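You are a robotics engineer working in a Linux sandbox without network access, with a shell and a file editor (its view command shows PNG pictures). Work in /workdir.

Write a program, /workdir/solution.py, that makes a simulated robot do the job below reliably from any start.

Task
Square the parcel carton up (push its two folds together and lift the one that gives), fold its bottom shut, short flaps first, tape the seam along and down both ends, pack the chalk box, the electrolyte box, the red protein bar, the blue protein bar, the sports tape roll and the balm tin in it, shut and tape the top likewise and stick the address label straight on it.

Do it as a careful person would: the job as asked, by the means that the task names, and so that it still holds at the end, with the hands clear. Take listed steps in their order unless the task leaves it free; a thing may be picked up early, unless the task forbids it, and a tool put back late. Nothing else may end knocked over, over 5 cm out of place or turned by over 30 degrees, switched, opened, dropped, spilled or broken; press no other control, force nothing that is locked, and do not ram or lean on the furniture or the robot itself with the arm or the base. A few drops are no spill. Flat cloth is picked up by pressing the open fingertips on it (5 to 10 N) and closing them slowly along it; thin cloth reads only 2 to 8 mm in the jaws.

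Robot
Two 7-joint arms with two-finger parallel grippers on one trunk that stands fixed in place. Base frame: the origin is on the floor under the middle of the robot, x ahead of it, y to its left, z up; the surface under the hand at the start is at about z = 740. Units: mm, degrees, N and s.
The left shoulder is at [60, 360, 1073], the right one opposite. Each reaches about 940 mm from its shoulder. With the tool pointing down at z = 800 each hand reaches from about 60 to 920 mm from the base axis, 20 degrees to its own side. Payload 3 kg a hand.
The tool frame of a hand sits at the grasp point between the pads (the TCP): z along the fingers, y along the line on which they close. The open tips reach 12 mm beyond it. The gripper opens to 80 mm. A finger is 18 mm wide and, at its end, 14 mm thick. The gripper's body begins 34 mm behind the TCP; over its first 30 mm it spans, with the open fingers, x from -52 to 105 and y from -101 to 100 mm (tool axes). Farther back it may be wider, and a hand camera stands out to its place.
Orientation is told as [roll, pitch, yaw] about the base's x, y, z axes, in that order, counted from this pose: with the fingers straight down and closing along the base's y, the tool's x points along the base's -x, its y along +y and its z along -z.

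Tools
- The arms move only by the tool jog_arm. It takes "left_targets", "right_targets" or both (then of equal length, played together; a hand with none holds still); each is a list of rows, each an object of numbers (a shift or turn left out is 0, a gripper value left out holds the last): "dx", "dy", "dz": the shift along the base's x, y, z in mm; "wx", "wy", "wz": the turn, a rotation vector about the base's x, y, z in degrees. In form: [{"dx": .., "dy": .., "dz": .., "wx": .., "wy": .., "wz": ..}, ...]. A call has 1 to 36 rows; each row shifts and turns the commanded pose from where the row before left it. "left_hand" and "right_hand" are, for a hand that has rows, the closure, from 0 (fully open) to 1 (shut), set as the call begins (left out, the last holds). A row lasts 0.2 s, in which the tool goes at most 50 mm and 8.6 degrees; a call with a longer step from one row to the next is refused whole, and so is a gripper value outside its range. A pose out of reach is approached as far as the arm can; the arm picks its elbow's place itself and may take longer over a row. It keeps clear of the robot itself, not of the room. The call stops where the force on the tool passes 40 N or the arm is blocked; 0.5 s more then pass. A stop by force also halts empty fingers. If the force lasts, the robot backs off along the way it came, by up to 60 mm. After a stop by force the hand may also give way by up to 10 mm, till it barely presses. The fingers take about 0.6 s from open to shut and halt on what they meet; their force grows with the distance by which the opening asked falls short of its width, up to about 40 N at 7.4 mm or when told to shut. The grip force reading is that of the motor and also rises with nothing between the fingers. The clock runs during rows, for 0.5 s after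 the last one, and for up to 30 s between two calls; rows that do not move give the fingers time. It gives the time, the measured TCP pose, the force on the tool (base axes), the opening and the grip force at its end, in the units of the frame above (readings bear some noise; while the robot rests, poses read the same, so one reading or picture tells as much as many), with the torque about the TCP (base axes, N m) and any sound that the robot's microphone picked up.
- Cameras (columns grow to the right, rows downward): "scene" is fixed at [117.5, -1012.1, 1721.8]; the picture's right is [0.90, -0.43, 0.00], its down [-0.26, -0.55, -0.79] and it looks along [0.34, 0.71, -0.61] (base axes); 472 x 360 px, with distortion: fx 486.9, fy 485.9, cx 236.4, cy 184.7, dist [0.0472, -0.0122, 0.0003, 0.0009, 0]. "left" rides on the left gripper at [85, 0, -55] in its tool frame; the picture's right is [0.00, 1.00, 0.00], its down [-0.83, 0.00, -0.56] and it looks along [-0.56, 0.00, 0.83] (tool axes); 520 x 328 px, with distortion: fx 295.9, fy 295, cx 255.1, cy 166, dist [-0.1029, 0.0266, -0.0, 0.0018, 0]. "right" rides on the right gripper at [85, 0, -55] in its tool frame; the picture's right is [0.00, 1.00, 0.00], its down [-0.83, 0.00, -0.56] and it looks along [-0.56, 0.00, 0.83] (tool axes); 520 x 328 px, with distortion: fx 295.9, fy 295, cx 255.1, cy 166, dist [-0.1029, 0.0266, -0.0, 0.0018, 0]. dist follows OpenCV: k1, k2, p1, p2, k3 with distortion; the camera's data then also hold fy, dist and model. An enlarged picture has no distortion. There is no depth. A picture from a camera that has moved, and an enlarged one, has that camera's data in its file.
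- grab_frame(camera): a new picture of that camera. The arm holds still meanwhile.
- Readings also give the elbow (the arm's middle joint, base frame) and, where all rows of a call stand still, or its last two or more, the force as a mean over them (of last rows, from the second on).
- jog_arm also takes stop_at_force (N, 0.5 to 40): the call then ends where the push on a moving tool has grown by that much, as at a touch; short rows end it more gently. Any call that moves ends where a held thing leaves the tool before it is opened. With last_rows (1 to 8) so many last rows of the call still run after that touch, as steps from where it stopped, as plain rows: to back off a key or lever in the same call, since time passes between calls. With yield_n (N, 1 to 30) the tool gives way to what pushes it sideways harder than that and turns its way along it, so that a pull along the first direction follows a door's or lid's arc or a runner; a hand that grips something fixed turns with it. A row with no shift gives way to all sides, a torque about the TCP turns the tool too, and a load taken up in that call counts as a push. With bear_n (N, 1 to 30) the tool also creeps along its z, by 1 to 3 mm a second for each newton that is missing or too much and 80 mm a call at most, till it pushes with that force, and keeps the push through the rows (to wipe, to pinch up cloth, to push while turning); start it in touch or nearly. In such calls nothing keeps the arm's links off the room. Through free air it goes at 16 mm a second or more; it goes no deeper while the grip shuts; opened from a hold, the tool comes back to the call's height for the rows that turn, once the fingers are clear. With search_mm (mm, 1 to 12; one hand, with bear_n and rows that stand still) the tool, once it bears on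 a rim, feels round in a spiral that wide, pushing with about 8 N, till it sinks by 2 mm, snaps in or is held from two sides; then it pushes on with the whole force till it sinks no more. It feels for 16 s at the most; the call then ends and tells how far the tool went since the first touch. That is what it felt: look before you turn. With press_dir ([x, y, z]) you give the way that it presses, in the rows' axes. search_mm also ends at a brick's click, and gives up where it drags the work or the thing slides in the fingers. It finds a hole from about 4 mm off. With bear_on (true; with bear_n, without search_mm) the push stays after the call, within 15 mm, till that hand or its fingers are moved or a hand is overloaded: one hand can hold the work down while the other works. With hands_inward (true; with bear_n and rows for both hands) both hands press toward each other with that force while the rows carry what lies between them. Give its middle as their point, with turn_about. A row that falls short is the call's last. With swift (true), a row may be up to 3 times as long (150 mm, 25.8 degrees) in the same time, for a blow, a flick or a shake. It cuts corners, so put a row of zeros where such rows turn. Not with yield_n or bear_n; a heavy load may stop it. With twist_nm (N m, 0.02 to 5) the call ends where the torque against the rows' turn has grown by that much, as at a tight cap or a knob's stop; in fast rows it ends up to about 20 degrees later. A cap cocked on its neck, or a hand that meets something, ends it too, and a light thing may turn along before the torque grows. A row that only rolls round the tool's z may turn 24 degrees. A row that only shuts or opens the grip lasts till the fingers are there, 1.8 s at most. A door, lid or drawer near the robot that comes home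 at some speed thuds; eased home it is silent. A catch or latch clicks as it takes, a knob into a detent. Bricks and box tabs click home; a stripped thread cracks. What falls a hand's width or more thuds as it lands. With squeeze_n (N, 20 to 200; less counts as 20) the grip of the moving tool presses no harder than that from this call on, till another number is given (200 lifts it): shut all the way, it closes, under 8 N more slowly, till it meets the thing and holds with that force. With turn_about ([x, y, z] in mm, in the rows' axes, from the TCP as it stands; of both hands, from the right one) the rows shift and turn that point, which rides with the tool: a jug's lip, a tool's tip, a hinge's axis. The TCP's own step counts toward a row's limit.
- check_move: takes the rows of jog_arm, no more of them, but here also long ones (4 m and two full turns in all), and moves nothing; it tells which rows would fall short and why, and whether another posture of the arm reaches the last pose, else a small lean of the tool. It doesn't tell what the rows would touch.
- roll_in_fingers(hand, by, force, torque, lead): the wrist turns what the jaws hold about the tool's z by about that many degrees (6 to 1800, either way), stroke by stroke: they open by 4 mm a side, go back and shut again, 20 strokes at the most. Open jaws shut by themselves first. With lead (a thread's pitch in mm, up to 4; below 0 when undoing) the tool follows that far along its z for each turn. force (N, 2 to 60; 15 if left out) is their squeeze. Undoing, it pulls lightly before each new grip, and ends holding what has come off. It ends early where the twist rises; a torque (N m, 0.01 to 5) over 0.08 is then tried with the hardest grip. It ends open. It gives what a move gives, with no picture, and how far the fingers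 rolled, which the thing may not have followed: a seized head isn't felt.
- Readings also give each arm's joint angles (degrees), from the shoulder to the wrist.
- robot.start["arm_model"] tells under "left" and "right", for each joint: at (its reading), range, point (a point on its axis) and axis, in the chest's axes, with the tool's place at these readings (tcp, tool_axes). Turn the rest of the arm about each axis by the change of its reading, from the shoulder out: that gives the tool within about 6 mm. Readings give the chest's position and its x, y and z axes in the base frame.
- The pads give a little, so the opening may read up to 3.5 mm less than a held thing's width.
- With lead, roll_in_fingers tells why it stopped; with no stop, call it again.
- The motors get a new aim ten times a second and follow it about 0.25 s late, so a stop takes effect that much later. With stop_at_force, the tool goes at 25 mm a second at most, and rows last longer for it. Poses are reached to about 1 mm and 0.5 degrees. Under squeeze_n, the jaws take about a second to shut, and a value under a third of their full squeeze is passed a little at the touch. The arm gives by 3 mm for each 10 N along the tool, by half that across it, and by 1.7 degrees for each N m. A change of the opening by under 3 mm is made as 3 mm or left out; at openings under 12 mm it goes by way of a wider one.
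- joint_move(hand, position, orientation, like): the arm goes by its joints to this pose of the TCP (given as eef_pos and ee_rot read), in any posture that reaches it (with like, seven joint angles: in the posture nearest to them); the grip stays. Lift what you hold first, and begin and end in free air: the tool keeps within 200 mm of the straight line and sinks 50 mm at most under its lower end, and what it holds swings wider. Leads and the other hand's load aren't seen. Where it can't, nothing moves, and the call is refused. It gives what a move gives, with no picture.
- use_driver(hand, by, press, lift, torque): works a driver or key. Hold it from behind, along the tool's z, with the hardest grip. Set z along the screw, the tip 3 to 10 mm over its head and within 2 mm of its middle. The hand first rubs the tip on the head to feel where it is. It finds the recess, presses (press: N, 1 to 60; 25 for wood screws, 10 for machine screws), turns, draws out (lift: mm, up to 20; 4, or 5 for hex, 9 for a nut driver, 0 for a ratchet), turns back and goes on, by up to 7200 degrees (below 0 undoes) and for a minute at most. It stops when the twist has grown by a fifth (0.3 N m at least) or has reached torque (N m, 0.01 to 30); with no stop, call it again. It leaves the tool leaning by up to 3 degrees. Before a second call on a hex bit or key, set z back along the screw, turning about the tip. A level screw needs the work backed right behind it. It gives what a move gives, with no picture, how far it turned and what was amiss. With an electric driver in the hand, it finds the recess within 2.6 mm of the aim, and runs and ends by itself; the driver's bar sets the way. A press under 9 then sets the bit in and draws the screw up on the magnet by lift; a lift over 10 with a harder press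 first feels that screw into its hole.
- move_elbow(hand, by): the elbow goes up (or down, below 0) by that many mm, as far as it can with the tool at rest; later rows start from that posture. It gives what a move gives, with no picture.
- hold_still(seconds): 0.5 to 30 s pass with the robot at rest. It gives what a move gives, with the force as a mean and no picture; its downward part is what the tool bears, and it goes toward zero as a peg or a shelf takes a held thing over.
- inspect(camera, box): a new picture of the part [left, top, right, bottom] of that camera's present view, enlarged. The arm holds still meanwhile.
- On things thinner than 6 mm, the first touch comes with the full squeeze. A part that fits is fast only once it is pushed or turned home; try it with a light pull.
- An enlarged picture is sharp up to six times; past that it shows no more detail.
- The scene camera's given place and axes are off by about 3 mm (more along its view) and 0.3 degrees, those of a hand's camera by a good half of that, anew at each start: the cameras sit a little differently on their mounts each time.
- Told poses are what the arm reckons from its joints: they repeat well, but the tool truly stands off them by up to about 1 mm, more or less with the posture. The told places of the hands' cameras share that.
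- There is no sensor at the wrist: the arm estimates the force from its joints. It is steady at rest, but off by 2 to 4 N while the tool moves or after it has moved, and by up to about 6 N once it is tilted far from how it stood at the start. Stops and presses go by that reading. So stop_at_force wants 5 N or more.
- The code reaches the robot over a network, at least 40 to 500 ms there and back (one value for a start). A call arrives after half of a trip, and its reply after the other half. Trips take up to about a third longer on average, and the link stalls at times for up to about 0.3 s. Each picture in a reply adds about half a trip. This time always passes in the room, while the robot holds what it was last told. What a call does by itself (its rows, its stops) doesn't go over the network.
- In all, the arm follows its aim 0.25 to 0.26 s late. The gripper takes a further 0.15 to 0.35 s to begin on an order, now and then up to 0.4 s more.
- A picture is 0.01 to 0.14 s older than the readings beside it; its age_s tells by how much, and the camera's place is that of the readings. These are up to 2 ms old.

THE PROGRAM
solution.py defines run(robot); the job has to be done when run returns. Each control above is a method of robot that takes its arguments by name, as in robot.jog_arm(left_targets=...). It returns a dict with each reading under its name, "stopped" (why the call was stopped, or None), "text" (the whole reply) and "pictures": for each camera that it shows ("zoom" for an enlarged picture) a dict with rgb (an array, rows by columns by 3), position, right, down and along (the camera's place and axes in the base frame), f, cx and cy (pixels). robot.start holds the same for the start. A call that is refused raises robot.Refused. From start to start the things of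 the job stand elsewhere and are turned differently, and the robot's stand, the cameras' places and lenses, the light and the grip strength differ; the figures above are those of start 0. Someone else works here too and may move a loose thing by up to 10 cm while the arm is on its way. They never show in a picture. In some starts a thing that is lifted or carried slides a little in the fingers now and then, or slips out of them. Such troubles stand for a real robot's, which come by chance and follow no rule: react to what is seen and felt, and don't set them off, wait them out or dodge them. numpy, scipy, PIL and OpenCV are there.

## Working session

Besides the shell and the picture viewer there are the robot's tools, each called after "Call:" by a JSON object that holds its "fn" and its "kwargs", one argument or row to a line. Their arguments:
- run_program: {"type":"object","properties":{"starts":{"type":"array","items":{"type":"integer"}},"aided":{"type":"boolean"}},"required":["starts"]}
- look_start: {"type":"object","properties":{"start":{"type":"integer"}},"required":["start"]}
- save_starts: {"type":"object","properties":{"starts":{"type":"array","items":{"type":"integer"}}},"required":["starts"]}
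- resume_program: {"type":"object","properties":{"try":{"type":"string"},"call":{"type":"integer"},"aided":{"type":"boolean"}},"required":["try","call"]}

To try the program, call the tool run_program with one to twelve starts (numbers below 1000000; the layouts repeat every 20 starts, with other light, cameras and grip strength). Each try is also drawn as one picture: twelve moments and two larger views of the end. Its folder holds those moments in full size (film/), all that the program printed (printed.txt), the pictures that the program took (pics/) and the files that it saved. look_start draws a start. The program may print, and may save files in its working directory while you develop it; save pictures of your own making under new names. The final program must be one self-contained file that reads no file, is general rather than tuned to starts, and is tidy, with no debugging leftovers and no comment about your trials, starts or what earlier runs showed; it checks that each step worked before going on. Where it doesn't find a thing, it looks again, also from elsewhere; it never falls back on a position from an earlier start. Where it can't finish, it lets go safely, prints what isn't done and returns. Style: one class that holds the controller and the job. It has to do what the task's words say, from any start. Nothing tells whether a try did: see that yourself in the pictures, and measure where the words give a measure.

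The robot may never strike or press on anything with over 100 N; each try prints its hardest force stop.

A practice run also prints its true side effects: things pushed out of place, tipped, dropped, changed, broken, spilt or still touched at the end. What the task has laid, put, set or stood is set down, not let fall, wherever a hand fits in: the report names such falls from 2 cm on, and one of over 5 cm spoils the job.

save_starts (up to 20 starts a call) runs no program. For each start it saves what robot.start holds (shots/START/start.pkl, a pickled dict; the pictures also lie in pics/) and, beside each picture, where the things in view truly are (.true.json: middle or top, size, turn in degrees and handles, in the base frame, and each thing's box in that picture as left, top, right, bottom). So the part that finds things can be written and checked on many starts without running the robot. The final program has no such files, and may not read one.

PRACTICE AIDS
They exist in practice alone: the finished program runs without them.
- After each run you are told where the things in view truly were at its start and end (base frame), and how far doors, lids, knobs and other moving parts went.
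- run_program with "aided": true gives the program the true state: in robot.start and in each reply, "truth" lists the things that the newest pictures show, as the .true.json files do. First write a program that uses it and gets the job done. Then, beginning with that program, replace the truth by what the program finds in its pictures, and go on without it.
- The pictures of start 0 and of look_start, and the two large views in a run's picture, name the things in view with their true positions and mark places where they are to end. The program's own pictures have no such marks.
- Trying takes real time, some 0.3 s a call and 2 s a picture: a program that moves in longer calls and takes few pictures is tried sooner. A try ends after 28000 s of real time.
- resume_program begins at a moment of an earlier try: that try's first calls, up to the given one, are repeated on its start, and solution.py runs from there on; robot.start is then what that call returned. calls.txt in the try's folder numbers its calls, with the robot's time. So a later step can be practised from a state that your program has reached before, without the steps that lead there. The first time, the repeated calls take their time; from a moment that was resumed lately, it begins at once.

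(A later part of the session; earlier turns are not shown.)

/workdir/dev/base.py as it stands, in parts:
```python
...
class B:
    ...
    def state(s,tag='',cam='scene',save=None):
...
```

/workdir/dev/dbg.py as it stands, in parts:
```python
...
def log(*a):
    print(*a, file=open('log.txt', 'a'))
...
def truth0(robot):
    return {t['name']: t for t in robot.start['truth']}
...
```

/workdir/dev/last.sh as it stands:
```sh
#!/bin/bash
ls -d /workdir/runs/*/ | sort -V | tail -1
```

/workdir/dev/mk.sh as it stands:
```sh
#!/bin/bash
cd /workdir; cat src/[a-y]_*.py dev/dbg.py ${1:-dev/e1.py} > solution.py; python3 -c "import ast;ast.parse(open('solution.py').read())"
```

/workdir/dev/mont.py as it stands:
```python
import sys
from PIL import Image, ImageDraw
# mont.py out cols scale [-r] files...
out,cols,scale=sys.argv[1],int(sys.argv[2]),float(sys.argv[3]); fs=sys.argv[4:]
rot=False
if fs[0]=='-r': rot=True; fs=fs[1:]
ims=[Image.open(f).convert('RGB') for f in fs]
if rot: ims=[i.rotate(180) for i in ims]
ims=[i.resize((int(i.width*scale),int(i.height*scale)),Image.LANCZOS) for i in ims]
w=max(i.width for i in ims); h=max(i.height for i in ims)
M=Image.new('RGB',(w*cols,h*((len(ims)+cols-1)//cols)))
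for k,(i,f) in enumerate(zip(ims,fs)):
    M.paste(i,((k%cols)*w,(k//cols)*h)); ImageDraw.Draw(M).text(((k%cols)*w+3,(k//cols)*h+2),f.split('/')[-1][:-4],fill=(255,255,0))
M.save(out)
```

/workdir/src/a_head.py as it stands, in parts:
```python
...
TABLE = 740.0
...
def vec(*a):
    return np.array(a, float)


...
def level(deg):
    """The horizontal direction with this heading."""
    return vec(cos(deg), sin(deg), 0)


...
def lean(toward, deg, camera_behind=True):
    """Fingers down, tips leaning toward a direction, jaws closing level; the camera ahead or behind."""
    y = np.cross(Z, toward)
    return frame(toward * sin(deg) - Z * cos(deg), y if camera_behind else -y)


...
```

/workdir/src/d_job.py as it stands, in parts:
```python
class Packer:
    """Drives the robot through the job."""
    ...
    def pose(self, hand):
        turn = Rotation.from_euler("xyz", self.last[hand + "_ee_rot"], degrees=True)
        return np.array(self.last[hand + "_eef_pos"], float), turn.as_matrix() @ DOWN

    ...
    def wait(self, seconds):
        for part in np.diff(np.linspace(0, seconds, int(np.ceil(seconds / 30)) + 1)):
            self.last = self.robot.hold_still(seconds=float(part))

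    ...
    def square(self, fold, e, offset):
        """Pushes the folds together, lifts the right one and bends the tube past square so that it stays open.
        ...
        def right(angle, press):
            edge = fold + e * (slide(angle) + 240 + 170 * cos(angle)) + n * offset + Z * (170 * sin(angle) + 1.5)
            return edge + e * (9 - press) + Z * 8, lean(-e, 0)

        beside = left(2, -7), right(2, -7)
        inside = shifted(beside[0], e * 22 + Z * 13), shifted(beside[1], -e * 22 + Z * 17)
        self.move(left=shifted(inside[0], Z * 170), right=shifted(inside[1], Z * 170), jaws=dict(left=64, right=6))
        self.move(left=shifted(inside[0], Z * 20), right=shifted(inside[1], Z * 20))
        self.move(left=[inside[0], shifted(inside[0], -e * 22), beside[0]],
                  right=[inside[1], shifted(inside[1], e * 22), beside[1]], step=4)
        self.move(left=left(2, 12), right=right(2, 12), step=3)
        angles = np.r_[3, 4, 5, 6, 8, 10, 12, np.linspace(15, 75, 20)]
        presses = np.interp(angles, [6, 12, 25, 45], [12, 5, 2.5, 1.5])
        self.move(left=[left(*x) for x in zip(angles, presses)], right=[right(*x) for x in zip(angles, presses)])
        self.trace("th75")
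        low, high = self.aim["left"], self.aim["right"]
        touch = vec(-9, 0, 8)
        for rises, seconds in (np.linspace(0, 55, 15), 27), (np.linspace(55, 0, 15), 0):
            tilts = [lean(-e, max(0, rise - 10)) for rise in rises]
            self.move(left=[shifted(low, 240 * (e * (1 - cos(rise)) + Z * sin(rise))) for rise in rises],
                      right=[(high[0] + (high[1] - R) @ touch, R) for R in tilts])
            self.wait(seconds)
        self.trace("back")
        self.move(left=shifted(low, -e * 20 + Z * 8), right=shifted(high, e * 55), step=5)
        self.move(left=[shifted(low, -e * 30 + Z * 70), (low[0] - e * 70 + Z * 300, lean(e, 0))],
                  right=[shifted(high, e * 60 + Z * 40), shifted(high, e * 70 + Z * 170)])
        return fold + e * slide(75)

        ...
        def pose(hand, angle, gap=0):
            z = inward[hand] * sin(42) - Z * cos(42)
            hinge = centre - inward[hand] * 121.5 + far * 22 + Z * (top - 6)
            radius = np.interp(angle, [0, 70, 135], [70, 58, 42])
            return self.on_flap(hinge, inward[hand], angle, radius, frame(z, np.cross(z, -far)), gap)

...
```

Call:
{"fn": "run_program", "kwargs": {
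  "starts": [6,2],
  "aided": true
}}

```text
start 6: the program crashed; ended at 240 s after 108 calls; force stops 0; side effects: starter back bottom is still touched; starter front bottom is still touched; picture: runs/050_start6/film.png
truly, at the start (base frame, mm): parcel carton middle [438.0, 65.0, 742.0], turned -90.0 degrees; chalk box middle [661.0, 186.0, 757.0], turned 110.0 degrees; parcel carton inside top [393.0, 65.0, 828.0], turned -90.0 degrees; electrolyte box middle [588.0, 417.0, 753.0], turned 66.0 degrees; red protein bar middle [304.0, 367.0, 749.0], turned 71.0 degrees; blue protein bar middle [439.0, 227.0, 749.0], turned 19.0 degrees; sports tape roll middle [598.0, 275.0, 752.0], turned 23.0 degrees; balm tin middle [440.0, 392.0, 751.0], turned -114.0 degrees; address label middle [513.0, -465.0, 815.0], turned -90.0 degrees; parcel carton left wall middle [438.0, 100.0, 749.0], turned to 2.0 degrees (shut 90.0, open 0.0); parcel carton back wall middle [438.0, -105.0, 752.0], turned to 178.0 degrees (shut 90.0, open 0.0); parcel carton left bottom flap middle [348.0, 100.0, 749.0], turned to 0.0 degrees (shut 90.0, open 0.0); parcel carton back bottom flap middle [344.0, -105.0, 752.0], turned to 0.0 degrees (shut 90.0, open 0.0); parcel carton left top flap middle [528.0, 100.0, 749.0], turned to 0.0 degrees (shut 90.0, open 0.0); parcel carton right wall middle [438.0, -140.0, 745.0], turned to 2.0 degrees (shut 90.0, open 0.0); parcel carton right bottom flap middle [348.0, -140.0, 745.0], turned to -0.0 degrees (shut 90.0, open 0.0)
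truly, at the end (base frame, mm): parcel carton middle [399.0, -60.0, 876.0], turned -62.0 degrees; chalk box middle [661.0, 186.0, 757.0], turned 110.0 degrees; parcel carton inside top [476.0, -20.0, 921.0], turned -62.0 degrees; electrolyte box middle [588.0, 417.0, 753.0], turned 66.0 degrees; red protein bar middle [304.0, 367.0, 749.0], turned 71.0 degrees; blue protein bar middle [439.0, 227.0, 749.0], turned 19.0 degrees; sports tape roll middle [598.0, 275.0, 752.0], turned 23.0 degrees; balm tin middle [440.0, 392.0, 751.0], turned -114.0 degrees; address label middle [513.0, -465.0, 815.0], turned -90.0 degrees; parcel carton left bottom flap middle [439.0, 50.0, 923.0], turned to 90.0 degrees (shut 90.0, open 0.0); parcel carton left wall middle [420.0, 88.0, 876.0], turned to 89.8 degrees (shut 90.0, open 0.0); parcel carton back bottom flap middle [515.0, 0.0, 927.0], turned to 90.3 degrees (shut 90.0, open 0.0); parcel carton front bottom flap middle [437.0, -40.0, 927.0], turned to 90.3 degrees (shut 90.0, open 0.0); parcel carton back wall middle [553.0, 20.0, 876.0], turned to 90.2 degrees (shut 90.0, open 0.0); parcel carton left top flap middle [420.0, 88.0, 787.0], turned to 0.0 degrees (shut 90.0, open 0.0); parcel carton right bottom flap middle [513.0, -90.0, 923.0], turned to 90.0 degrees (shut 90.0, open 0.0)
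truly, parts that move: parcel carton left wall turns from 90 (shut) to 0 (open) degrees: 2 at the start, 2 to 132.7 on the way, 89.8 at the end; parcel carton back wall turns from 90 (shut) to 0 (open) degrees: 178 at the start, 47.3 to 178 on the way, 90.2 at the end; parcel carton left bottom flap turns from 90 (shut) to 0 (open) degrees: 0 at the start, -1.4 to 120.7 on the way, 90 at the end; parcel carton back bottom flap turns from 90 (shut) to 0 (open) degrees: 0 at the start, -2.3 to 90.3 on the way, 90.3 at the end; parcel carton left top flap turns from 90 (shut) to 0 (open) degrees: 0 at the start, 0 to 0 on the way, 0 at the end; parcel carton right wall turns from 90 (shut) to 0 (open) degrees: 2 at the start, 2 to 132.7 on the way, 89.8 at the end; parcel carton right bottom flap turns from 90 (shut) to 0 (open) degrees: -0 at the start, -0 to 118.7 on the way, 90 at the end; parcel carton right top flap turns from 90 (shut) to 0 (open) degrees: -0 at the start, -0 to -0 on the way, -0 at the end
Traceback (most recent call last):
  File "solution.py", line 506, in run
    g,yaw=true_gun(b,f+e*300)
    ^^^^^
TypeError: cannot unpack non-iterable NoneType object

start 2: the program ran to its end; ended at 198 s after 82 calls; force stops 0; side effects: none; picture: runs/050_start2/film.png
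truly, at the start (base frame, mm): parcel carton middle [638.0, 65.0, 742.0], turned -90.0 degrees; chalk box middle [781.0, 230.0, 757.0], turned -137.0 degrees; parcel carton inside top [593.0, 65.0, 828.0], turned -90.0 degrees; electrolyte box middle [664.0, 394.0, 753.0], turned -116.0 degrees; red protein bar middle [500.0, 233.0, 749.0], turned -135.0 degrees; blue protein bar middle [462.0, 345.0, 749.0], turned 85.0 degrees; sports tape roll middle [777.0, 352.0, 752.0], turned -139.0 degrees; balm tin middle [608.0, 276.0, 751.0], turned 174.0 degrees; address label middle [713.0, -465.0, 815.0], turned -90.0 degrees; red tape gun middle [637.0, -306.0, 769.0], turned 2.0 degrees; parcel carton back wall middle [638.0, -105.0, 752.0], turned to 178.0 degrees (shut 90.0, open 0.0); parcel carton back top flap middle [732.0, -105.0, 752.0], turned to 0.0 degrees (shut 90.0, open 0.0); parcel carton back bottom flap middle [544.0, -105.0, 752.0], turned to 0.0 degrees (shut 90.0, open 0.0); label feeder middle [739.0, -465.0, 777.0], turned -90.0 degrees; parcel carton front top flap middle [732.0, 65.0, 742.0], turned to 0.0 degrees (shut 90.0, open 0.0); parcel carton front bottom flap middle [544.0, 65.0, 742.0], turned to 0.0 degrees (shut 90.0, open 0.0)
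truly, at the end (base frame, mm): parcel carton middle [524.0, -61.0, 876.0], turned -56.0 degrees; chalk box middle [781.0, 230.0, 757.0], turned -137.0 degrees; parcel carton inside top [596.0, -12.0, 921.0], turned -56.0 degrees; electrolyte box middle [664.0, 394.0, 753.0], turned -116.0 degrees; red protein bar middle [500.0, 233.0, 749.0], turned -135.0 degrees; blue protein bar middle [462.0, 345.0, 749.0], turned 85.0 degrees; sports tape roll middle [777.0, 352.0, 752.0], turned -139.0 degrees; balm tin middle [608.0, 276.0, 751.0], turned 174.0 degrees; address label middle [713.0, -465.0, 815.0], turned -90.0 degrees; parcel carton right bottom flap middle [642.0, -78.0, 927.0], turned to 85.1 degrees (shut 90.0, open 0.0); parcel carton right wall middle [665.0, -114.0, 876.0], turned to 89.1 degrees (shut 90.0, open 0.0); parcel carton left bottom flap middle [552.0, 51.0, 925.0], turned to 87.3 degrees (shut 90.0, open 0.0); parcel carton back bottom flap middle [671.0, 35.0, 970.0], turned to -1.5 degrees (shut 90.0, open 0.0); parcel carton front bottom flap middle [546.0, -46.0, 961.0], turned to 38.1 degrees (shut 90.0, open 0.0); parcel carton back wall middle [670.0, 34.0, 876.0], turned to 90.9 degrees (shut 90.0, open 0.0); parcel carton left wall middle [529.0, 88.0, 876.0], turned to 89.1 degrees (shut 90.0, open 0.0)
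truly, parts that move: parcel carton back wall turns from 90 (shut) to 0 (open) degrees: 178 at the start, 48.2 to 178 on the way, 90.9 at the end; parcel carton back top flap turns from 90 (shut) to 0 (open) degrees: 0 at the start, 0 to 0 on the way, 0 at the end; parcel carton back bottom flap turns from 90 (shut) to 0 (open) degrees: 0 at the start, -1.6 to 0 on the way, -1.5 at the end; parcel carton front top flap turns from 90 (shut) to 0 (open) degrees: 0 at the start, 0 to 5.8 on the way, 1.2 at the end; parcel carton front bottom flap turns from 90 (shut) to 0 (open) degrees: 0 at the start, -1.5 to 67.5 on the way, 38.1 at the end; parcel carton left wall turns from 90 (shut) to 0 (open) degrees: 2 at the start, 2 to 131.8 on the way, 89.1 at the end; parcel carton left bottom flap turns from 90 (shut) to 0 (open) degrees: 0 at the start, -0.3 to 120.4 on the way, 87.3 at the end; parcel carton left top flap turns from 90 (shut) to 0 (open) degrees: 0 at the start, 0 to 0 on the way, 0 at the end
```

```bash
cd /workdir && for r in $(ls -d runs/*/ | sort -V | tail -2); do echo $r; cat $r/log.txt; tail -5 $r/printed.txt; done
```

```text
runs/050_start2/
th75 t16 [637, -71, 748] -90.0 2 kw=100 lw=80 L [-2,2,-2] o64 m49 R [1,-2,-2] o7 m49
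back t51 [638, -68, 748] -90.0 3 kw=102 lw=78 L [-2,7,1] o64 m50 R [-1,-4,12] o7 m49
squared t56 [640, -68, 742] -91.0 0 kw=112 lw=68 rw=68 L [-1,1,-1] o64 m69 R [0,1,-1] o7 m57
right t63 [640, -68, 742] -91.0 0  L [0,1,0] o64 m35 R [1,-1,1] o7 m35
pinched t75 [638, -83, 743] -93.0 2 fbf=2 kw=94 lbf=3 lw=86 L [0,0,0] o64 m35 R [2,1,1] o4 m38
turned t81 [517, -43, 876] -57.0 88 fbf=1 ftf=6 kw=102 lw=78 L [-1,0,-1] o64 m35 R [2,-1,5] o4 m59
stands t91 [515, -44, 876] -57.0 90  L [0,1,0] o64 m35 R [1,0,1] o40 m35
   pose [596. -12. 740.] 123.5 4
short t114 [522, -60, 876] -56.0 90 kbf=-1 kw=91 lbf=120 lw=89 rbf=120 rw=89 L [4,-7,3] o0 m36 R [-4,5,5] o0 m61
shortoff t137 [523, -61, 876] -56.0 90 fbf=-2 kbf=-1 kw=90 lbf=73 lw=90 rbf=73 rw=90 L [-2,-3,-1] o0 m31 R [0,-1,-1] o0 m62
   pose [595.8 -13.  740. ] 124.0 4
hold t166 [524, -61, 876] -56.0 90 kbf=-1 kw=91 lbf=92 lw=89 rbf=92 rw=89 L [-2,1,3] o80 m54 R [1,-2,-1] o4 m68
f40 t169 [525, -61, 876] -56.0 90 fbf=39 kbf=-1 kw=91 lbf=92 lw=89 rbf=92 rw=89 L [0,1,3] o80 m54 R [-2,-2,3] o4 m39
f1 t196 [524, -61, 876] -56.0 90 fbf=38 kbf=-2 kw=91 lbf=87 lw=89 rbf=85 rw=89 L [-1,-1,1] o80 m44 R [-1,0,-1] o30 m37
TROUBLE right hand out of reach, approached as far as the arm can: row 5 (row 5: the arm is stretched; short by 20.0 mm and 5.0 degrees)
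x t198 [524, -61, 876] -56.0 90 fbf=38 kbf=-2 kw=91 lbf=87 lw=89 rbf=85 rw=89 L [-1,-1,1] o80 m44 R [0,0,-1] o44 m19
runs/050_start6/
th75 t16 [438, -72, 747] -91.0 2 kw=100 lw=80 rw=80 L [-2,1,-1] o64 m24 R [1,-3,0] o7 m13
back t52 [437, -79, 742] -89.0 0 kw=97 lw=83 rw=83 L [-1,0,1] o64 m25 R [2,-2,1] o7 m13
squared t57 [437, -79, 742] -89.0 0 kw=97 lw=83 rw=83 L [-2,-1,-1] o64 m29 R [1,-1,-1] o7 m23
right t66 [437, -79, 742] -89.0 0 rw=83 L [0,-1,-1] o64 m35 R [0,-1,1] o7 m35
pinched t79 [436, -79, 742] -90.0 0 kw=95 lw=85 L [0,0,-1] o64 m35 R [1,1,0] o3 m32
turned t85 [397, -46, 879] -61.0 90 kw=98 lbf=-1 lw=82 L [0,0,-1] o64 m35 R [-1,0,1] o3 m62
stands t95 [397, -47, 876] -61.0 90  L [-1,0,-2] o64 m35 R [0,0,1] o40 m35
   pose [478.5 -15.5 740. ] 115.0 2
short t113 [399, -58, 876] -62.0 90 kbf=-1 kw=91 lbf=120 lw=89 rbf=118 rw=89 L [4,-9,7] o0 m31 R [-1,3,6] o0 m50
shortoff t136 [397, -56, 876] -63.0 90 fbf=-1 kbf=-1 kw=91 lbf=73 lw=89 rbf=72 rw=89 L [-1,-1,-2] o0 m18 R [1,-1,0] o0 m60
   pose [475.2 -17.8 740. ] 117.3 4
hold t168 [396, -56, 876] -62.0 90 kbf=-1 kw=92 lbf=93 lw=88 rbf=93 rw=88 L [1,-1,3] o80 m54 R [1,-2,1] o3 m39
f40 t170 [397, -56, 877] -62.0 90 fbf=40 kbf=-1 kw=92 lbf=93 lw=88 rbf=93 rw=88 L [0,0,3] o80 m54 R [0,-2,0] o3 m43
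f1 t198 [397, -57, 876] -62.0 90 fbf=38 kbf=-2 lbf=88 lw=89 rbf=85 rw=89 L [-1,-1,-1] o80 m29 R [1,-3,0] o30 m44
f2 t217 [399, -60, 876] -62.0 90 fbf=48 kbf=45 kw=90 lbf=87 lw=90 rbf=87 rw=90 L [-1,1,4] o80 m24 R [1,-2,0] o3 m52
shut t227 [399, -60, 876] -62.0 90 fbf=90 kbf=90 kw=90 lbf=90 lw=90 rbf=90 L [-1,1,17] o64 m24 R [2,-2,0] o30 m63
   pose [476. -20. 740.] 117.3 5
  File "solution.py", line 506, in run
    g,yaw=true_gun(b,f+e*300)
    ^^^^^
TypeError: cannot unpack non-iterable NoneType object
```

```bash
cd /workdir && cat > dev/e1.py <<'EOF'
def run(robot):
    b=Packer(robot); c=truth0(robot)['parcel carton']; e=level(c['yaw']); n=np.cross(Z,e); f=vec(*c['centre'][:2],TABLE)+85*e
    mv=b.move; wait=b.wait
    def mv2(**k):
        if isinstance(k.get('left'),list) and len(k['left'])==15:
            for i in range(0,15,3):
                mv(left=k['left'][i:i+3],right=k['right'][i:i+3]); b.trace('d%d'%i); b.state('right','r%02d'%b.k); log('    ',b.pose('left')[0].round(1),b.pose('right')[0].round(1))
        else: return mv(**k)
    b.move=mv2
    try:
        A=b.square(f-205*e,e,-30)+e*12; b.trace('squared')
    except Trouble as t: log('TROUBLE',t); b.trace('x')
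EOF
dev/mk.sh
```

```text
(no output)
```

Call:
{"fn": "run_program", "kwargs": {
  "starts": [2],
  "aided": true
}}

```text
start 2: the program ran to its end; ended at 66 s after 41 calls; force stops 0; side effects: none; picture: runs/051_start2/film.png
truly, at the start (base frame, mm): parcel carton middle [638.0, 65.0, 742.0], turned -90.0 degrees; chalk box middle [781.0, 230.0, 757.0], turned -137.0 degrees; parcel carton inside top [593.0, 65.0, 828.0], turned -90.0 degrees; electrolyte box middle [664.0, 394.0, 753.0], turned -116.0 degrees; red protein bar middle [500.0, 233.0, 749.0], turned -135.0 degrees; blue protein bar middle [462.0, 345.0, 749.0], turned 85.0 degrees; sports tape roll middle [777.0, 352.0, 752.0], turned -139.0 degrees; balm tin middle [608.0, 276.0, 751.0], turned 174.0 degrees; address label middle [713.0, -465.0, 815.0], turned -90.0 degrees; red tape gun middle [637.0, -306.0, 769.0], turned 2.0 degrees; parcel carton back wall middle [638.0, -105.0, 752.0], turned to 178.0 degrees (shut 90.0, open 0.0); parcel carton back top flap middle [732.0, -105.0, 752.0], turned to 0.0 degrees (shut 90.0, open 0.0); parcel carton back bottom flap middle [544.0, -105.0, 752.0], turned to 0.0 degrees (shut 90.0, open 0.0); label feeder middle [739.0, -465.0, 777.0], turned -90.0 degrees; parcel carton front top flap middle [732.0, 65.0, 742.0], turned to 0.0 degrees (shut 90.0, open 0.0); parcel carton front bottom flap middle [544.0, 65.0, 742.0], turned to 0.0 degrees (shut 90.0, open 0.0)
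truly, at the end (base frame, mm): parcel carton middle [635.0, -80.0, 742.0], turned -89.0 degrees; chalk box middle [781.0, 230.0, 757.0], turned -137.0 degrees; electrolyte box middle [664.0, 394.0, 753.0], turned -116.0 degrees; red protein bar middle [500.0, 233.0, 749.0], turned -135.0 degrees; blue protein bar middle [462.0, 345.0, 749.0], turned 85.0 degrees; sports tape roll middle [777.0, 352.0, 752.0], turned -139.0 degrees; balm tin middle [608.0, 276.0, 751.0], turned 174.0 degrees; parcel carton left wall middle [633.0, 34.0, 829.0], turned to 84.6 degrees (shut 90.0, open 0.0); parcel carton left bottom flap middle [544.0, 33.0, 829.0], turned to 0.0 degrees (shut 90.0, open 0.0); parcel carton left top flap middle [723.0, 35.0, 828.0], turned to 0.0 degrees (shut 90.0, open 0.0); parcel carton back wall middle [635.0, -96.0, 915.0], turned to 95.4 degrees (shut 90.0, open 0.0); parcel carton right wall middle [636.0, -210.0, 828.0], turned to 84.6 degrees (shut 90.0, open 0.0); parcel carton back bottom flap middle [541.0, -97.0, 915.0], turned to 0.2 degrees (shut 90.0, open 0.0); parcel carton right bottom flap middle [546.0, -211.0, 828.0], turned to -0.0 degrees (shut 90.0, open 0.0); parcel carton back top flap middle [729.0, -95.0, 914.0], turned to 0.3 degrees (shut 90.0, open 0.0); parcel carton right top flap middle [726.0, -209.0, 828.0], turned to -0.0 degrees (shut 90.0, open 0.0)
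truly, parts that move: parcel carton back wall turns from 90 (shut) to 0 (open) degrees: 178 at the start, 47.4 to 178 on the way, 95.4 at the end; parcel carton back top flap turns from 90 (shut) to 0 (open) degrees: 0 at the start, 0 to 0.3 on the way, 0.3 at the end; parcel carton back bottom flap turns from 90 (shut) to 0 (open) degrees: 0 at the start, 0 to 0.2 on the way, 0.2 at the end; parcel carton front top flap turns from 90 (shut) to 0 (open) degrees: 0 at the start, 0 to 0 on the way, 0 at the end; parcel carton front bottom flap turns from 90 (shut) to 0 (open) degrees: 0 at the start, 0 to 0.4 on the way, 0.4 at the end; parcel carton left wall turns from 90 (shut) to 0 (open) degrees: 2 at the start, 2 to 132.6 on the way, 84.6 at the end; parcel carton left bottom flap turns from 90 (shut) to 0 (open) degrees: 0 at the start, 0 to 0 on the way, 0 at the end; parcel carton left top flap turns from 90 (shut) to 0 (open) degrees: 0 at the start, 0 to 0 on the way, 0 at the end
```

```bash
cd /workdir && r=$(dev/last.sh); cat $r/log.txt; python3 dev/mont.py /tmp/m.png 4 0.7 $r/t0[1-9]*.png $r/t1[0-2]*.png
```

```text
th75 t16 [637, -72, 748] -90.0 2 kw=100 lw=80 L [-2,1,-1] o64 m49 R [0,-1,-1] o7 m49
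d0 t18 [637, -72, 764] -90.0 10 kw=93 lw=87 L [-2,1,-2] o64 m53 R [0,-1,-2] o7 m49
     [628.   60.5 791.6] [ 608.  -241.2  913.6]
d3 t19 [637, -77, 788] -91.0 22 kw=82 lw=98 rw=98 L [-1,1,-2] o64 m57 R [0,-2,-1] o7 m48
     [628.8  48.5 839.4] [ 607.9 -241.9  912.6]
d6 t21 [637, -86, 810] -91.0 34 kw=70 lw=110 rw=110 L [-2,0,-1] o64 m61 R [0,-2,0] o7 m48
     [628.9  26.9 884. ] [ 608.1 -243.2  909.9]
d9 t23 [637, -99, 829] -91.0 47 kw=59 lw=121 rw=121 L [-2,0,0] o64 m65 R [0,-2,0] o7 m48
     [629.   -2.4 923.1] [ 608.4 -244.2  907.3]
d12 t24 [637, -113, 845] -92.0 60 kw=48 lw=132 rw=132 L [-3,2,0] o64 m67 R [0,-2,-1] o7 m50
     [628.8 -40.2 956.7] [ 608.  -243.8  905.4]
d0 t54 [638, -102, 835] -90.0 51 kw=55 lw=125 rw=125 L [-3,1,2] o64 m66 R [1,-1,-2] o7 m49
     [628.9 -14.1 935.7] [ 607.6 -244.1  907.1]
d3 t55 [638, -89, 816] -90.0 38 kw=66 lw=114 rw=114 L [-3,-1,0] o64 m62 R [1,-1,-1] o7 m48
     [627.8  17.9 897.4] [ 608.4 -243.6  909. ]
d6 t57 [638, -79, 795] -90.0 26 kw=78 lw=102 rw=102 L [-1,-1,0] o64 m58 R [0,-1,-1] o7 m48
     [628.   42.7 854.5] [ 608.7 -242.5  911.1]
d9 t58 [635, -80, 742] -89.0 0 kw=95 lw=85 rw=85 L [-3,-1,0] o64 m54 R [0,-1,0] o7 m49
     [628.6  57.4 808.3] [ 608.2 -240.8  913.8]
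d12 t60 [635, -80, 742] -89.0 0 kw=95 lw=85 rw=85 L [-1,-1,2] o64 m49 R [0,-1,0] o7 m49
     [628.7  62.6 758.8] [ 608.2 -241.   913.9]
back t60 [635, -80, 742] -89.0 0 kw=95 lw=85 rw=85 L [-1,-1,2] o64 m49 R [0,-1,0] o7 m49
squared t66 [635, -80, 742] -89.0 0 kw=95 lw=85 rw=85 L [0,1,0] o64 m69 R [1,0,0] o7 m57
```

View /tmp/m.png

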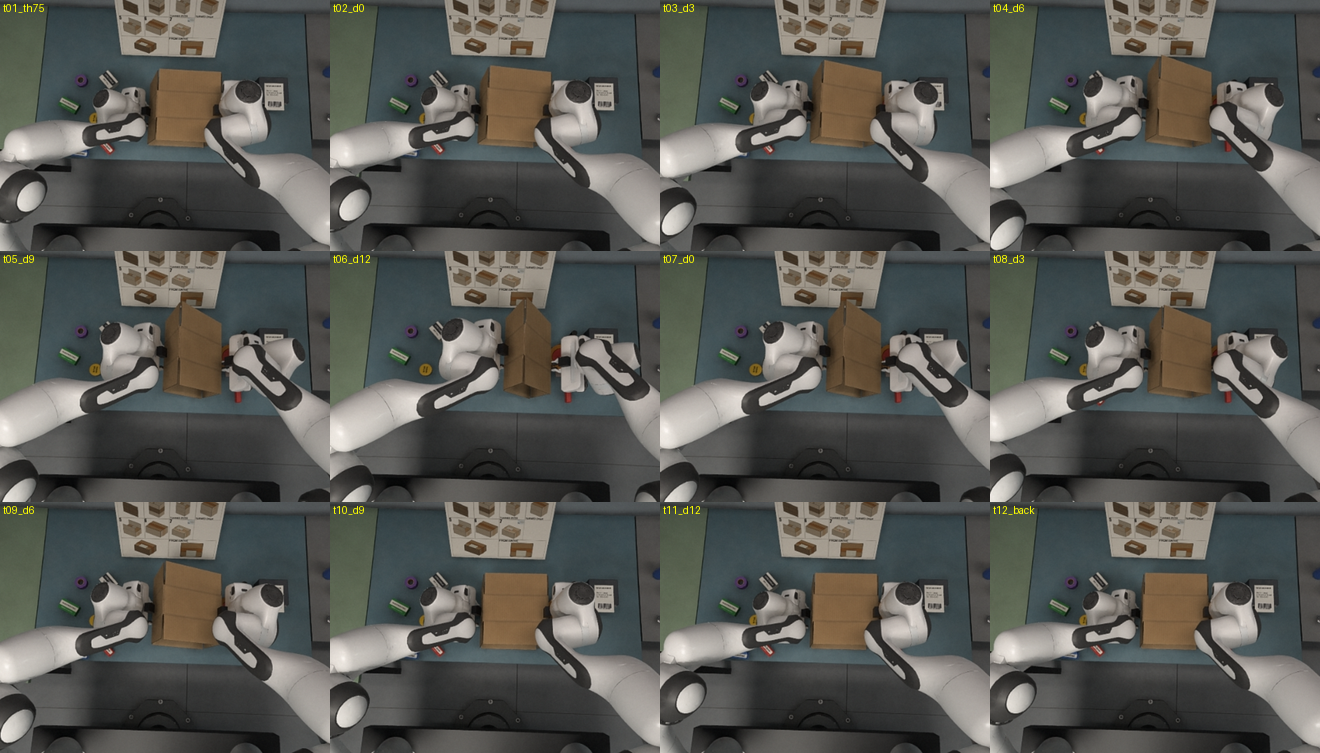

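```bash
cd /workdir && python3 - <<'EOF'
s=open('/workdir/src/d_job.py').read()
s=s.replace('''            return edge + e * (9 - press) + Z * 8, lean(-e, 0)''','''            return edge + e * (9 - press) + Z * np.interp(angle, [50, 75], [8, 3]), lean(-e, 0)''')
s=s.replace("touch = vec(-9, 0, 8)","touch = vec(-9, 0, 3)")
s=s.replace("tilts = [lean(-e, max(0, rise - 10)) for rise in rises]","tilts = [lean(-e, np.interp(rise, [25, 55], [0, 16])) for rise in rises]")
s=s.replace('''            self.wait(seconds)
        self.trace("back")''','''            self.trace("dia")
            self.wait(seconds)
            self.trace("held")''')
open('/workdir/src/d_job.py','w').write(s)
EOF
cat > dev/e1.py <<'EOF'
def run(robot):
    b=Packer(robot); c=truth0(robot)['parcel carton']; e=level(c['yaw']); n=np.cross(Z,e); f=vec(*c['centre'][:2],TABLE)+85*e
    try:
        A=b.square(f-205*e,e,-30)+e*12; b.trace('squared')
    except Trouble as t: log('TROUBLE',t); b.trace('x')
EOF
dev/mk.sh
```

```text
(no output)
```

Call:
{"fn": "run_program", "kwargs": {
  "starts": [2,5,14],
  "aided": true
}}

```text
start 2: the program ran to its end; ended at 58 s after 16 calls; force stops 0; side effects: none; picture: runs/052_start2/film.png
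truly, at the start (base frame, mm): parcel carton middle [638.0, 65.0, 742.0], turned -90.0 degrees; chalk box middle [781.0, 230.0, 757.0], turned -137.0 degrees; parcel carton inside top [593.0, 65.0, 828.0], turned -90.0 degrees; electrolyte box middle [664.0, 394.0, 753.0], turned -116.0 degrees; red protein bar middle [500.0, 233.0, 749.0], turned -135.0 degrees; blue protein bar middle [462.0, 345.0, 749.0], turned 85.0 degrees; sports tape roll middle [777.0, 352.0, 752.0], turned -139.0 degrees; balm tin middle [608.0, 276.0, 751.0], turned 174.0 degrees; address label middle [713.0, -465.0, 815.0], turned -90.0 degrees; red tape gun middle [637.0, -306.0, 769.0], turned 2.0 degrees; parcel carton back wall middle [638.0, -105.0, 752.0], turned to 178.0 degrees (shut 90.0, open 0.0); parcel carton back top flap middle [732.0, -105.0, 752.0], turned to 0.0 degrees (shut 90.0, open 0.0); parcel carton back bottom flap middle [544.0, -105.0, 752.0], turned to 0.0 degrees (shut 90.0, open 0.0); label feeder middle [739.0, -465.0, 777.0], turned -90.0 degrees; parcel carton front top flap middle [732.0, 65.0, 742.0], turned to 0.0 degrees (shut 90.0, open 0.0); parcel carton front bottom flap middle [544.0, 65.0, 742.0], turned to 0.0 degrees (shut 90.0, open 0.0)
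truly, at the end (base frame, mm): parcel carton middle [636.0, -80.0, 742.0], turned -90.0 degrees; chalk box middle [781.0, 230.0, 757.0], turned -137.0 degrees; electrolyte box middle [664.0, 394.0, 753.0], turned -116.0 degrees; red protein bar middle [500.0, 233.0, 749.0], turned -135.0 degrees; blue protein bar middle [462.0, 345.0, 749.0], turned 85.0 degrees; sports tape roll middle [777.0, 352.0, 752.0], turned -139.0 degrees; balm tin middle [608.0, 276.0, 751.0], turned 174.0 degrees; parcel carton left wall middle [636.0, 31.0, 828.0], turned to 82.8 degrees (shut 90.0, open 0.0); parcel carton left bottom flap middle [546.0, 31.0, 828.0], turned to 0.0 degrees (shut 90.0, open 0.0); parcel carton back wall middle [636.0, -101.0, 914.0], turned to 97.2 degrees (shut 90.0, open 0.0); parcel carton left top flap middle [726.0, 32.0, 828.0], turned to 0.0 degrees (shut 90.0, open 0.0); parcel carton right wall middle [637.0, -212.0, 828.0], turned to 82.8 degrees (shut 90.0, open 0.0); parcel carton back bottom flap middle [542.0, -101.0, 914.0], turned to 0.1 degrees (shut 90.0, open 0.0); parcel carton right bottom flap middle [547.0, -212.0, 828.0], turned to -0.0 degrees (shut 90.0, open 0.0); parcel carton back top flap middle [730.0, -101.0, 914.0], turned to 0.1 degrees (shut 90.0, open 0.0); parcel carton right top flap middle [727.0, -212.0, 828.0], turned to -0.0 degrees (shut 90.0, open 0.0)
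truly, parts that move: parcel carton back wall turns from 90 (shut) to 0 (open) degrees: 178 at the start, 48.1 to 178 on the way, 97.2 at the end; parcel carton back top flap turns from 90 (shut) to 0 (open) degrees: 0 at the start, 0 to 0.1 on the way, 0.1 at the end; parcel carton back bottom flap turns from 90 (shut) to 0 (open) degrees: 0 at the start, 0 to 0.1 on the way, 0.1 at the end; parcel carton front top flap turns from 90 (shut) to 0 (open) degrees: 0 at the start, 0 to 0.1 on the way, 0.1 at the end; parcel carton front bottom flap turns from 90 (shut) to 0 (open) degrees: 0 at the start, 0 to 0.2 on the way, 0.2 at the end; parcel carton left wall turns from 90 (shut) to 0 (open) degrees: 2 at the start, 2 to 131.9 on the way, 82.8 at the end; parcel carton left bottom flap turns from 90 (shut) to 0 (open) degrees: 0 at the start, 0 to 0 on the way, 0 at the end; parcel carton left top flap turns from 90 (shut) to 0 (open) degrees: 0 at the start, 0 to 0 on the way, 0 at the end

start 5: the program ran to its end; ended at 58 s after 16 calls; force stops 0; side effects: none; picture: runs/052_start5/film.png
truly, at the start (base frame, mm): parcel carton middle [620.0, 30.0, 742.0], turned -96.0 degrees; chalk box middle [808.0, 212.0, 757.0], turned 80.0 degrees; parcel carton inside top [575.0, 35.0, 828.0], turned -96.0 degrees; electrolyte box middle [538.0, 422.0, 753.0], turned -69.0 degrees; red protein bar middle [535.0, 228.0, 749.0], turned 115.0 degrees; blue protein bar middle [708.0, 267.0, 749.0], turned -101.0 degrees; sports tape roll middle [645.0, 424.0, 752.0], turned -83.0 degrees; balm tin middle [727.0, 390.0, 751.0], turned 159.0 degrees; address label middle [633.0, -514.0, 815.0], turned -107.0 degrees; parcel carton back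 wall middle [602.0, -139.0, 752.0], turned to 178.0 degrees (shut 90.0, open 0.0); parcel carton back bottom flap middle [508.0, -129.0, 752.0], turned to 0.0 degrees (shut 90.0, open 0.0); parcel carton right wall middle [598.0, -174.0, 745.0], turned to 2.0 degrees (shut 90.0, open 0.0); parcel carton right bottom flap middle [508.0, -164.0, 745.0], turned to -0.0 degrees (shut 90.0, open 0.0); parcel carton left bottom flap middle [534.0, 74.0, 749.0], turned to 0.0 degrees (shut 90.0, open 0.0); parcel carton back top flap middle [695.0, -149.0, 752.0], turned to 0.0 degrees (shut 90.0, open 0.0); parcel carton right top flap middle [687.0, -184.0, 745.0], turned to -0.0 degrees (shut 90.0, open 0.0)
truly, at the end (base frame, mm): parcel carton middle [607.0, -117.0, 742.0], turned -97.0 degrees; chalk box middle [808.0, 212.0, 757.0], turned 80.0 degrees; electrolyte box middle [538.0, 422.0, 753.0], turned -69.0 degrees; red protein bar middle [535.0, 228.0, 749.0], turned 115.0 degrees; blue protein bar middle [708.0, 267.0, 749.0], turned -101.0 degrees; sports tape roll middle [645.0, 424.0, 752.0], turned -83.0 degrees; balm tin middle [727.0, 390.0, 751.0], turned 159.0 degrees; address label middle [633.0, -514.0, 815.0], turned -107.0 degrees; parcel carton left wall middle [620.0, -2.0, 829.0], turned to 85.3 degrees (shut 90.0, open 0.0); parcel carton left bottom flap middle [530.0, 8.0, 829.0], turned to 0.0 degrees (shut 90.0, open 0.0); parcel carton back wall middle [605.0, -130.0, 915.0], turned to 94.7 degrees (shut 90.0, open 0.0); parcel carton right wall middle [592.0, -244.0, 828.0], turned to 85.3 degrees (shut 90.0, open 0.0); parcel carton left top flap middle [709.0, -13.0, 829.0], turned to 0.0 degrees (shut 90.0, open 0.0); parcel carton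 right bottom flap middle [502.0, -234.0, 828.0], turned to -0.0 degrees (shut 90.0, open 0.0); parcel carton back bottom flap middle [512.0, -119.0, 915.0], turned to 0.2 degrees (shut 90.0, open 0.0); parcel carton back top flap middle [698.0, -141.0, 915.0], turned to 0.1 degrees (shut 90.0, open 0.0)
truly, parts that move: parcel carton back wall turns from 90 (shut) to 0 (open) degrees: 178 at the start, 47.3 to 178 on the way, 94.7 at the end; parcel carton back bottom flap turns from 90 (shut) to 0 (open) degrees: 0 at the start, 0 to 0.2 on the way, 0.2 at the end; parcel carton right wall turns from 90 (shut) to 0 (open) degrees: 2 at the start, 2 to 132.7 on the way, 85.3 at the end; parcel carton right bottom flap turns from 90 (shut) to 0 (open) degrees: -0 at the start, -0 to -0 on the way, -0 at the end; parcel carton left bottom flap turns from 90 (shut) to 0 (open) degrees: 0 at the start, 0 to 0 on the way, 0 at the end; parcel carton back top flap turns from 90 (shut) to 0 (open) degrees: 0 at the start, 0 to 0.1 on the way, 0.1 at the end; parcel carton right top flap turns from 90 (shut) to 0 (open) degrees: -0 at the start, -0 to -0 on the way, -0 at the end; parcel carton left wall turns from 90 (shut) to 0 (open) degrees: 2 at the start, 2 to 132.7 on the way, 85.3 at the end

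start 14: the program ran to its end; ended at 59 s after 16 calls; force stops 0; side effects: none; picture: runs/052_start14/film.png
truly, at the start (base frame, mm): parcel carton middle [491.0, 128.0, 742.0], turned -75.0 degrees; chalk box middle [382.0, 434.0, 757.0], turned 142.0 degrees; parcel carton inside top [448.0, 116.0, 828.0], turned -75.0 degrees; electrolyte box middle [708.0, 189.0, 753.0], turned -12.0 degrees; red protein bar middle [738.0, 461.0, 749.0], turned 39.0 degrees; blue protein bar middle [533.0, 369.0, 749.0], turned -64.0 degrees; sports tape roll middle [433.0, 574.0, 752.0], turned 76.0 degrees; balm tin middle [542.0, 520.0, 751.0], turned 114.0 degrees; address label middle [562.0, -397.0, 815.0], turned -70.0 degrees; parcel carton back top flap middle [627.0, -11.0, 752.0], turned to 0.0 degrees (shut 90.0, open 0.0); red tape gun middle [613.0, -200.0, 769.0], turned -5.0 degrees; parcel carton back wall middle [536.0, -36.0, 752.0], turned to 178.0 degrees (shut 90.0, open 0.0); parcel carton back bottom flap middle [446.0, -61.0, 752.0], turned to 0.0 degrees (shut 90.0, open 0.0); leaflet middle [914.0, 96.0, 873.0], turned -93.0 degrees; parcel carton front top flap middle [581.0, 153.0, 742.0], turned to 0.0 degrees (shut 90.0, open 0.0); parcel carton left top flap middle [568.0, 186.0, 749.0], turned to 0.0 degrees (shut 90.0, open 0.0)
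truly, at the end (base frame, mm): parcel carton middle [527.0, 2.0, 742.0], turned -76.0 degrees; chalk box middle [382.0, 434.0, 757.0], turned 142.0 degrees; electrolyte box middle [708.0, 189.0, 753.0], turned -12.0 degrees; red protein bar middle [738.0, 461.0, 749.0], turned 39.0 degrees; blue protein bar middle [533.0, 369.0, 749.0], turned -64.0 degrees; sports tape roll middle [433.0, 574.0, 752.0], turned 76.0 degrees; balm tin middle [542.0, 520.0, 751.0], turned 114.0 degrees; address label middle [562.0, -397.0, 815.0], turned -70.0 degrees; parcel carton back wall middle [544.0, -67.0, 900.0], turned to 114.8 degrees (shut 90.0, open 0.0); parcel carton back bottom flap middle [453.0, -90.0, 900.0], turned to 0.0 degrees (shut 90.0, open 0.0); parcel carton left wall middle [506.0, 85.0, 822.0], turned to 65.2 degrees (shut 90.0, open 0.0); parcel carton left bottom flap middle [418.0, 64.0, 822.0], turned to 0.0 degrees (shut 90.0, open 0.0); parcel carton right wall middle [565.0, -151.0, 820.0], turned to 65.2 degrees (shut 90.0, open 0.0); parcel carton back top flap middle [635.0, -44.0, 900.0], turned to 0.0 degrees (shut 90.0, open 0.0); parcel carton right bottom flap middle [478.0, -173.0, 820.0], turned to -0.0 degrees (shut 90.0, open 0.0); parcel carton left top flap middle [593.0, 107.0, 822.0], turned to 0.0 degrees (shut 90.0, open 0.0)
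truly, parts that move: parcel carton back top flap turns from 90 (shut) to 0 (open) degrees: 0 at the start, 0 to 0 on the way, 0 at the end; parcel carton back wall turns from 90 (shut) to 0 (open) degrees: 178 at the start, 47.5 to 178 on the way, 114.8 at the end; parcel carton back bottom flap turns from 90 (shut) to 0 (open) degrees: 0 at the start, 0 to 0 on the way, 0 at the end; parcel carton front top flap turns from 90 (shut) to 0 (open) degrees: 0 at the start, 0 to 0 on the way, 0 at the end; parcel carton left top flap turns from 90 (shut) to 0 (open) degrees: 0 at the start, 0 to 0 on the way, 0 at the end; parcel carton left wall turns from 90 (shut) to 0 (open) degrees: 2 at the start, 2 to 132.5 on the way, 65.2 at the end; parcel carton left bottom flap turns from 90 (shut) to 0 (open) degrees: 0 at the start, 0 to 0 on the way, 0 at the end; parcel carton front bottom flap turns from 90 (shut) to 0 (open) degrees: 0 at the start, 0 to 0.3 on the way, 0.3 at the end
```

```bash
cd /workdir && for r in $(ls -d runs/*/ | sort -V | tail -3); do echo $r; cat $r/log.txt; done
```

```text
runs/052_start2/
th75 t16 [638, -72, 748] -90.0 3 kw=100 lw=80 L [-2,1,-2] o64 m49 R [0,-2,-1] o7 m49
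dia t20 [638, -117, 847] -91.0 58 kw=48 lw=132 L [-2,1,-2] o64 m67 R [1,-1,-1] o7 m48
held t48 [638, -117, 847] -91.0 58 kw=48 lw=132 L [-1,2,-2] o64 m67 R [1,-1,-1] o7 m48
dia t52 [636, -80, 742] -90.0 0 kw=97 lw=83 L [-2,-2,0] o64 m49 R [0,1,-1] o7 m49
held t52 [636, -80, 742] -90.0 0 kw=97 lw=83 L [-2,-2,0] o64 m49 R [0,1,-1] o7 m49
squared t58 [636, -80, 742] -90.0 0 kw=97 lw=83 rw=83 L [0,-1,-1] o64 m69 R [-1,-1,-2] o7 m57
runs/052_start5/
th75 t16 [605, -108, 748] -96.0 3 kw=99 lw=81 rw=81 L [1,0,0] o64 m48 R [-1,-1,-1] o6 m38
dia t20 [600, -153, 847] -97.0 58 kw=47 lw=133 rw=133 L [0,1,0] o64 m65 R [-1,-1,-1] o6 m36
held t48 [600, -153, 847] -97.0 58 kw=47 lw=133 rw=133 L [0,1,0] o64 m65 R [-1,-1,-1] o6 m36
dia t52 [607, -117, 742] -97.0 0 kw=95 lw=85 rw=85 L [0,0,1] o64 m48 R [-1,-1,0] o6 m38
held t52 [607, -117, 742] -97.0 0 kw=95 lw=85 rw=85 L [0,0,1] o64 m48 R [-1,-1,0] o6 m38
squared t58 [607, -117, 742] -97.0 0 kw=95 lw=85 rw=85 L [0,-1,0] o64 m70 R [0,0,-1] o6 m45
runs/052_start14/
th75 t17 [526, 1, 748] -75.0 3 kw=103 lw=77 L [-3,16,-3] o64 m22 R [2,-8,23] o6 m40
dia t21 [540, -52, 841] -75.0 56 kw=48 lw=132 L [0,3,-2] o64 m35 R [3,-5,20] o6 m40
held t49 [540, -50, 842] -75.0 58 kw=48 lw=132 L [0,3,-2] o64 m35 R [1,-6,17] o6 m40
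dia t53 [526, 1, 747] -75.0 3 kw=103 lw=78 L [-2,15,-1] o64 m22 R [3,-6,24] o6 m40
held t53 [526, 1, 747] -75.0 3 kw=102 lw=78 L [-2,15,-1] o64 m22 R [3,-6,24] o6 m40
squared t58 [527, 2, 742] -76.0 0 kw=115 lw=65 L [1,1,-3] o64 m35 R [1,2,1] o6 m49
```

```bash
cd /workdir && python3 - <<'EOF'
s=open('/workdir/src/d_job.py').read()
s=s.replace("np.interp(angle, [50, 75], [8, 3])","np.interp(angle, [6, 20], [8, 1])")
s=s.replace("touch = vec(-9, 0, 3)","touch = vec(-9, 0, 0)")
s=s.replace("np.interp(angles, [6, 12, 25, 45], [12, 5, 2.5, 1.5])","np.interp(angles, [6, 12, 25, 45, 70], [12, 7, 5, 3.5, 1.5])")
open('/workdir/src/d_job.py','w').write(s)
EOF
dev/mk.sh
```

```text
(no output)
```

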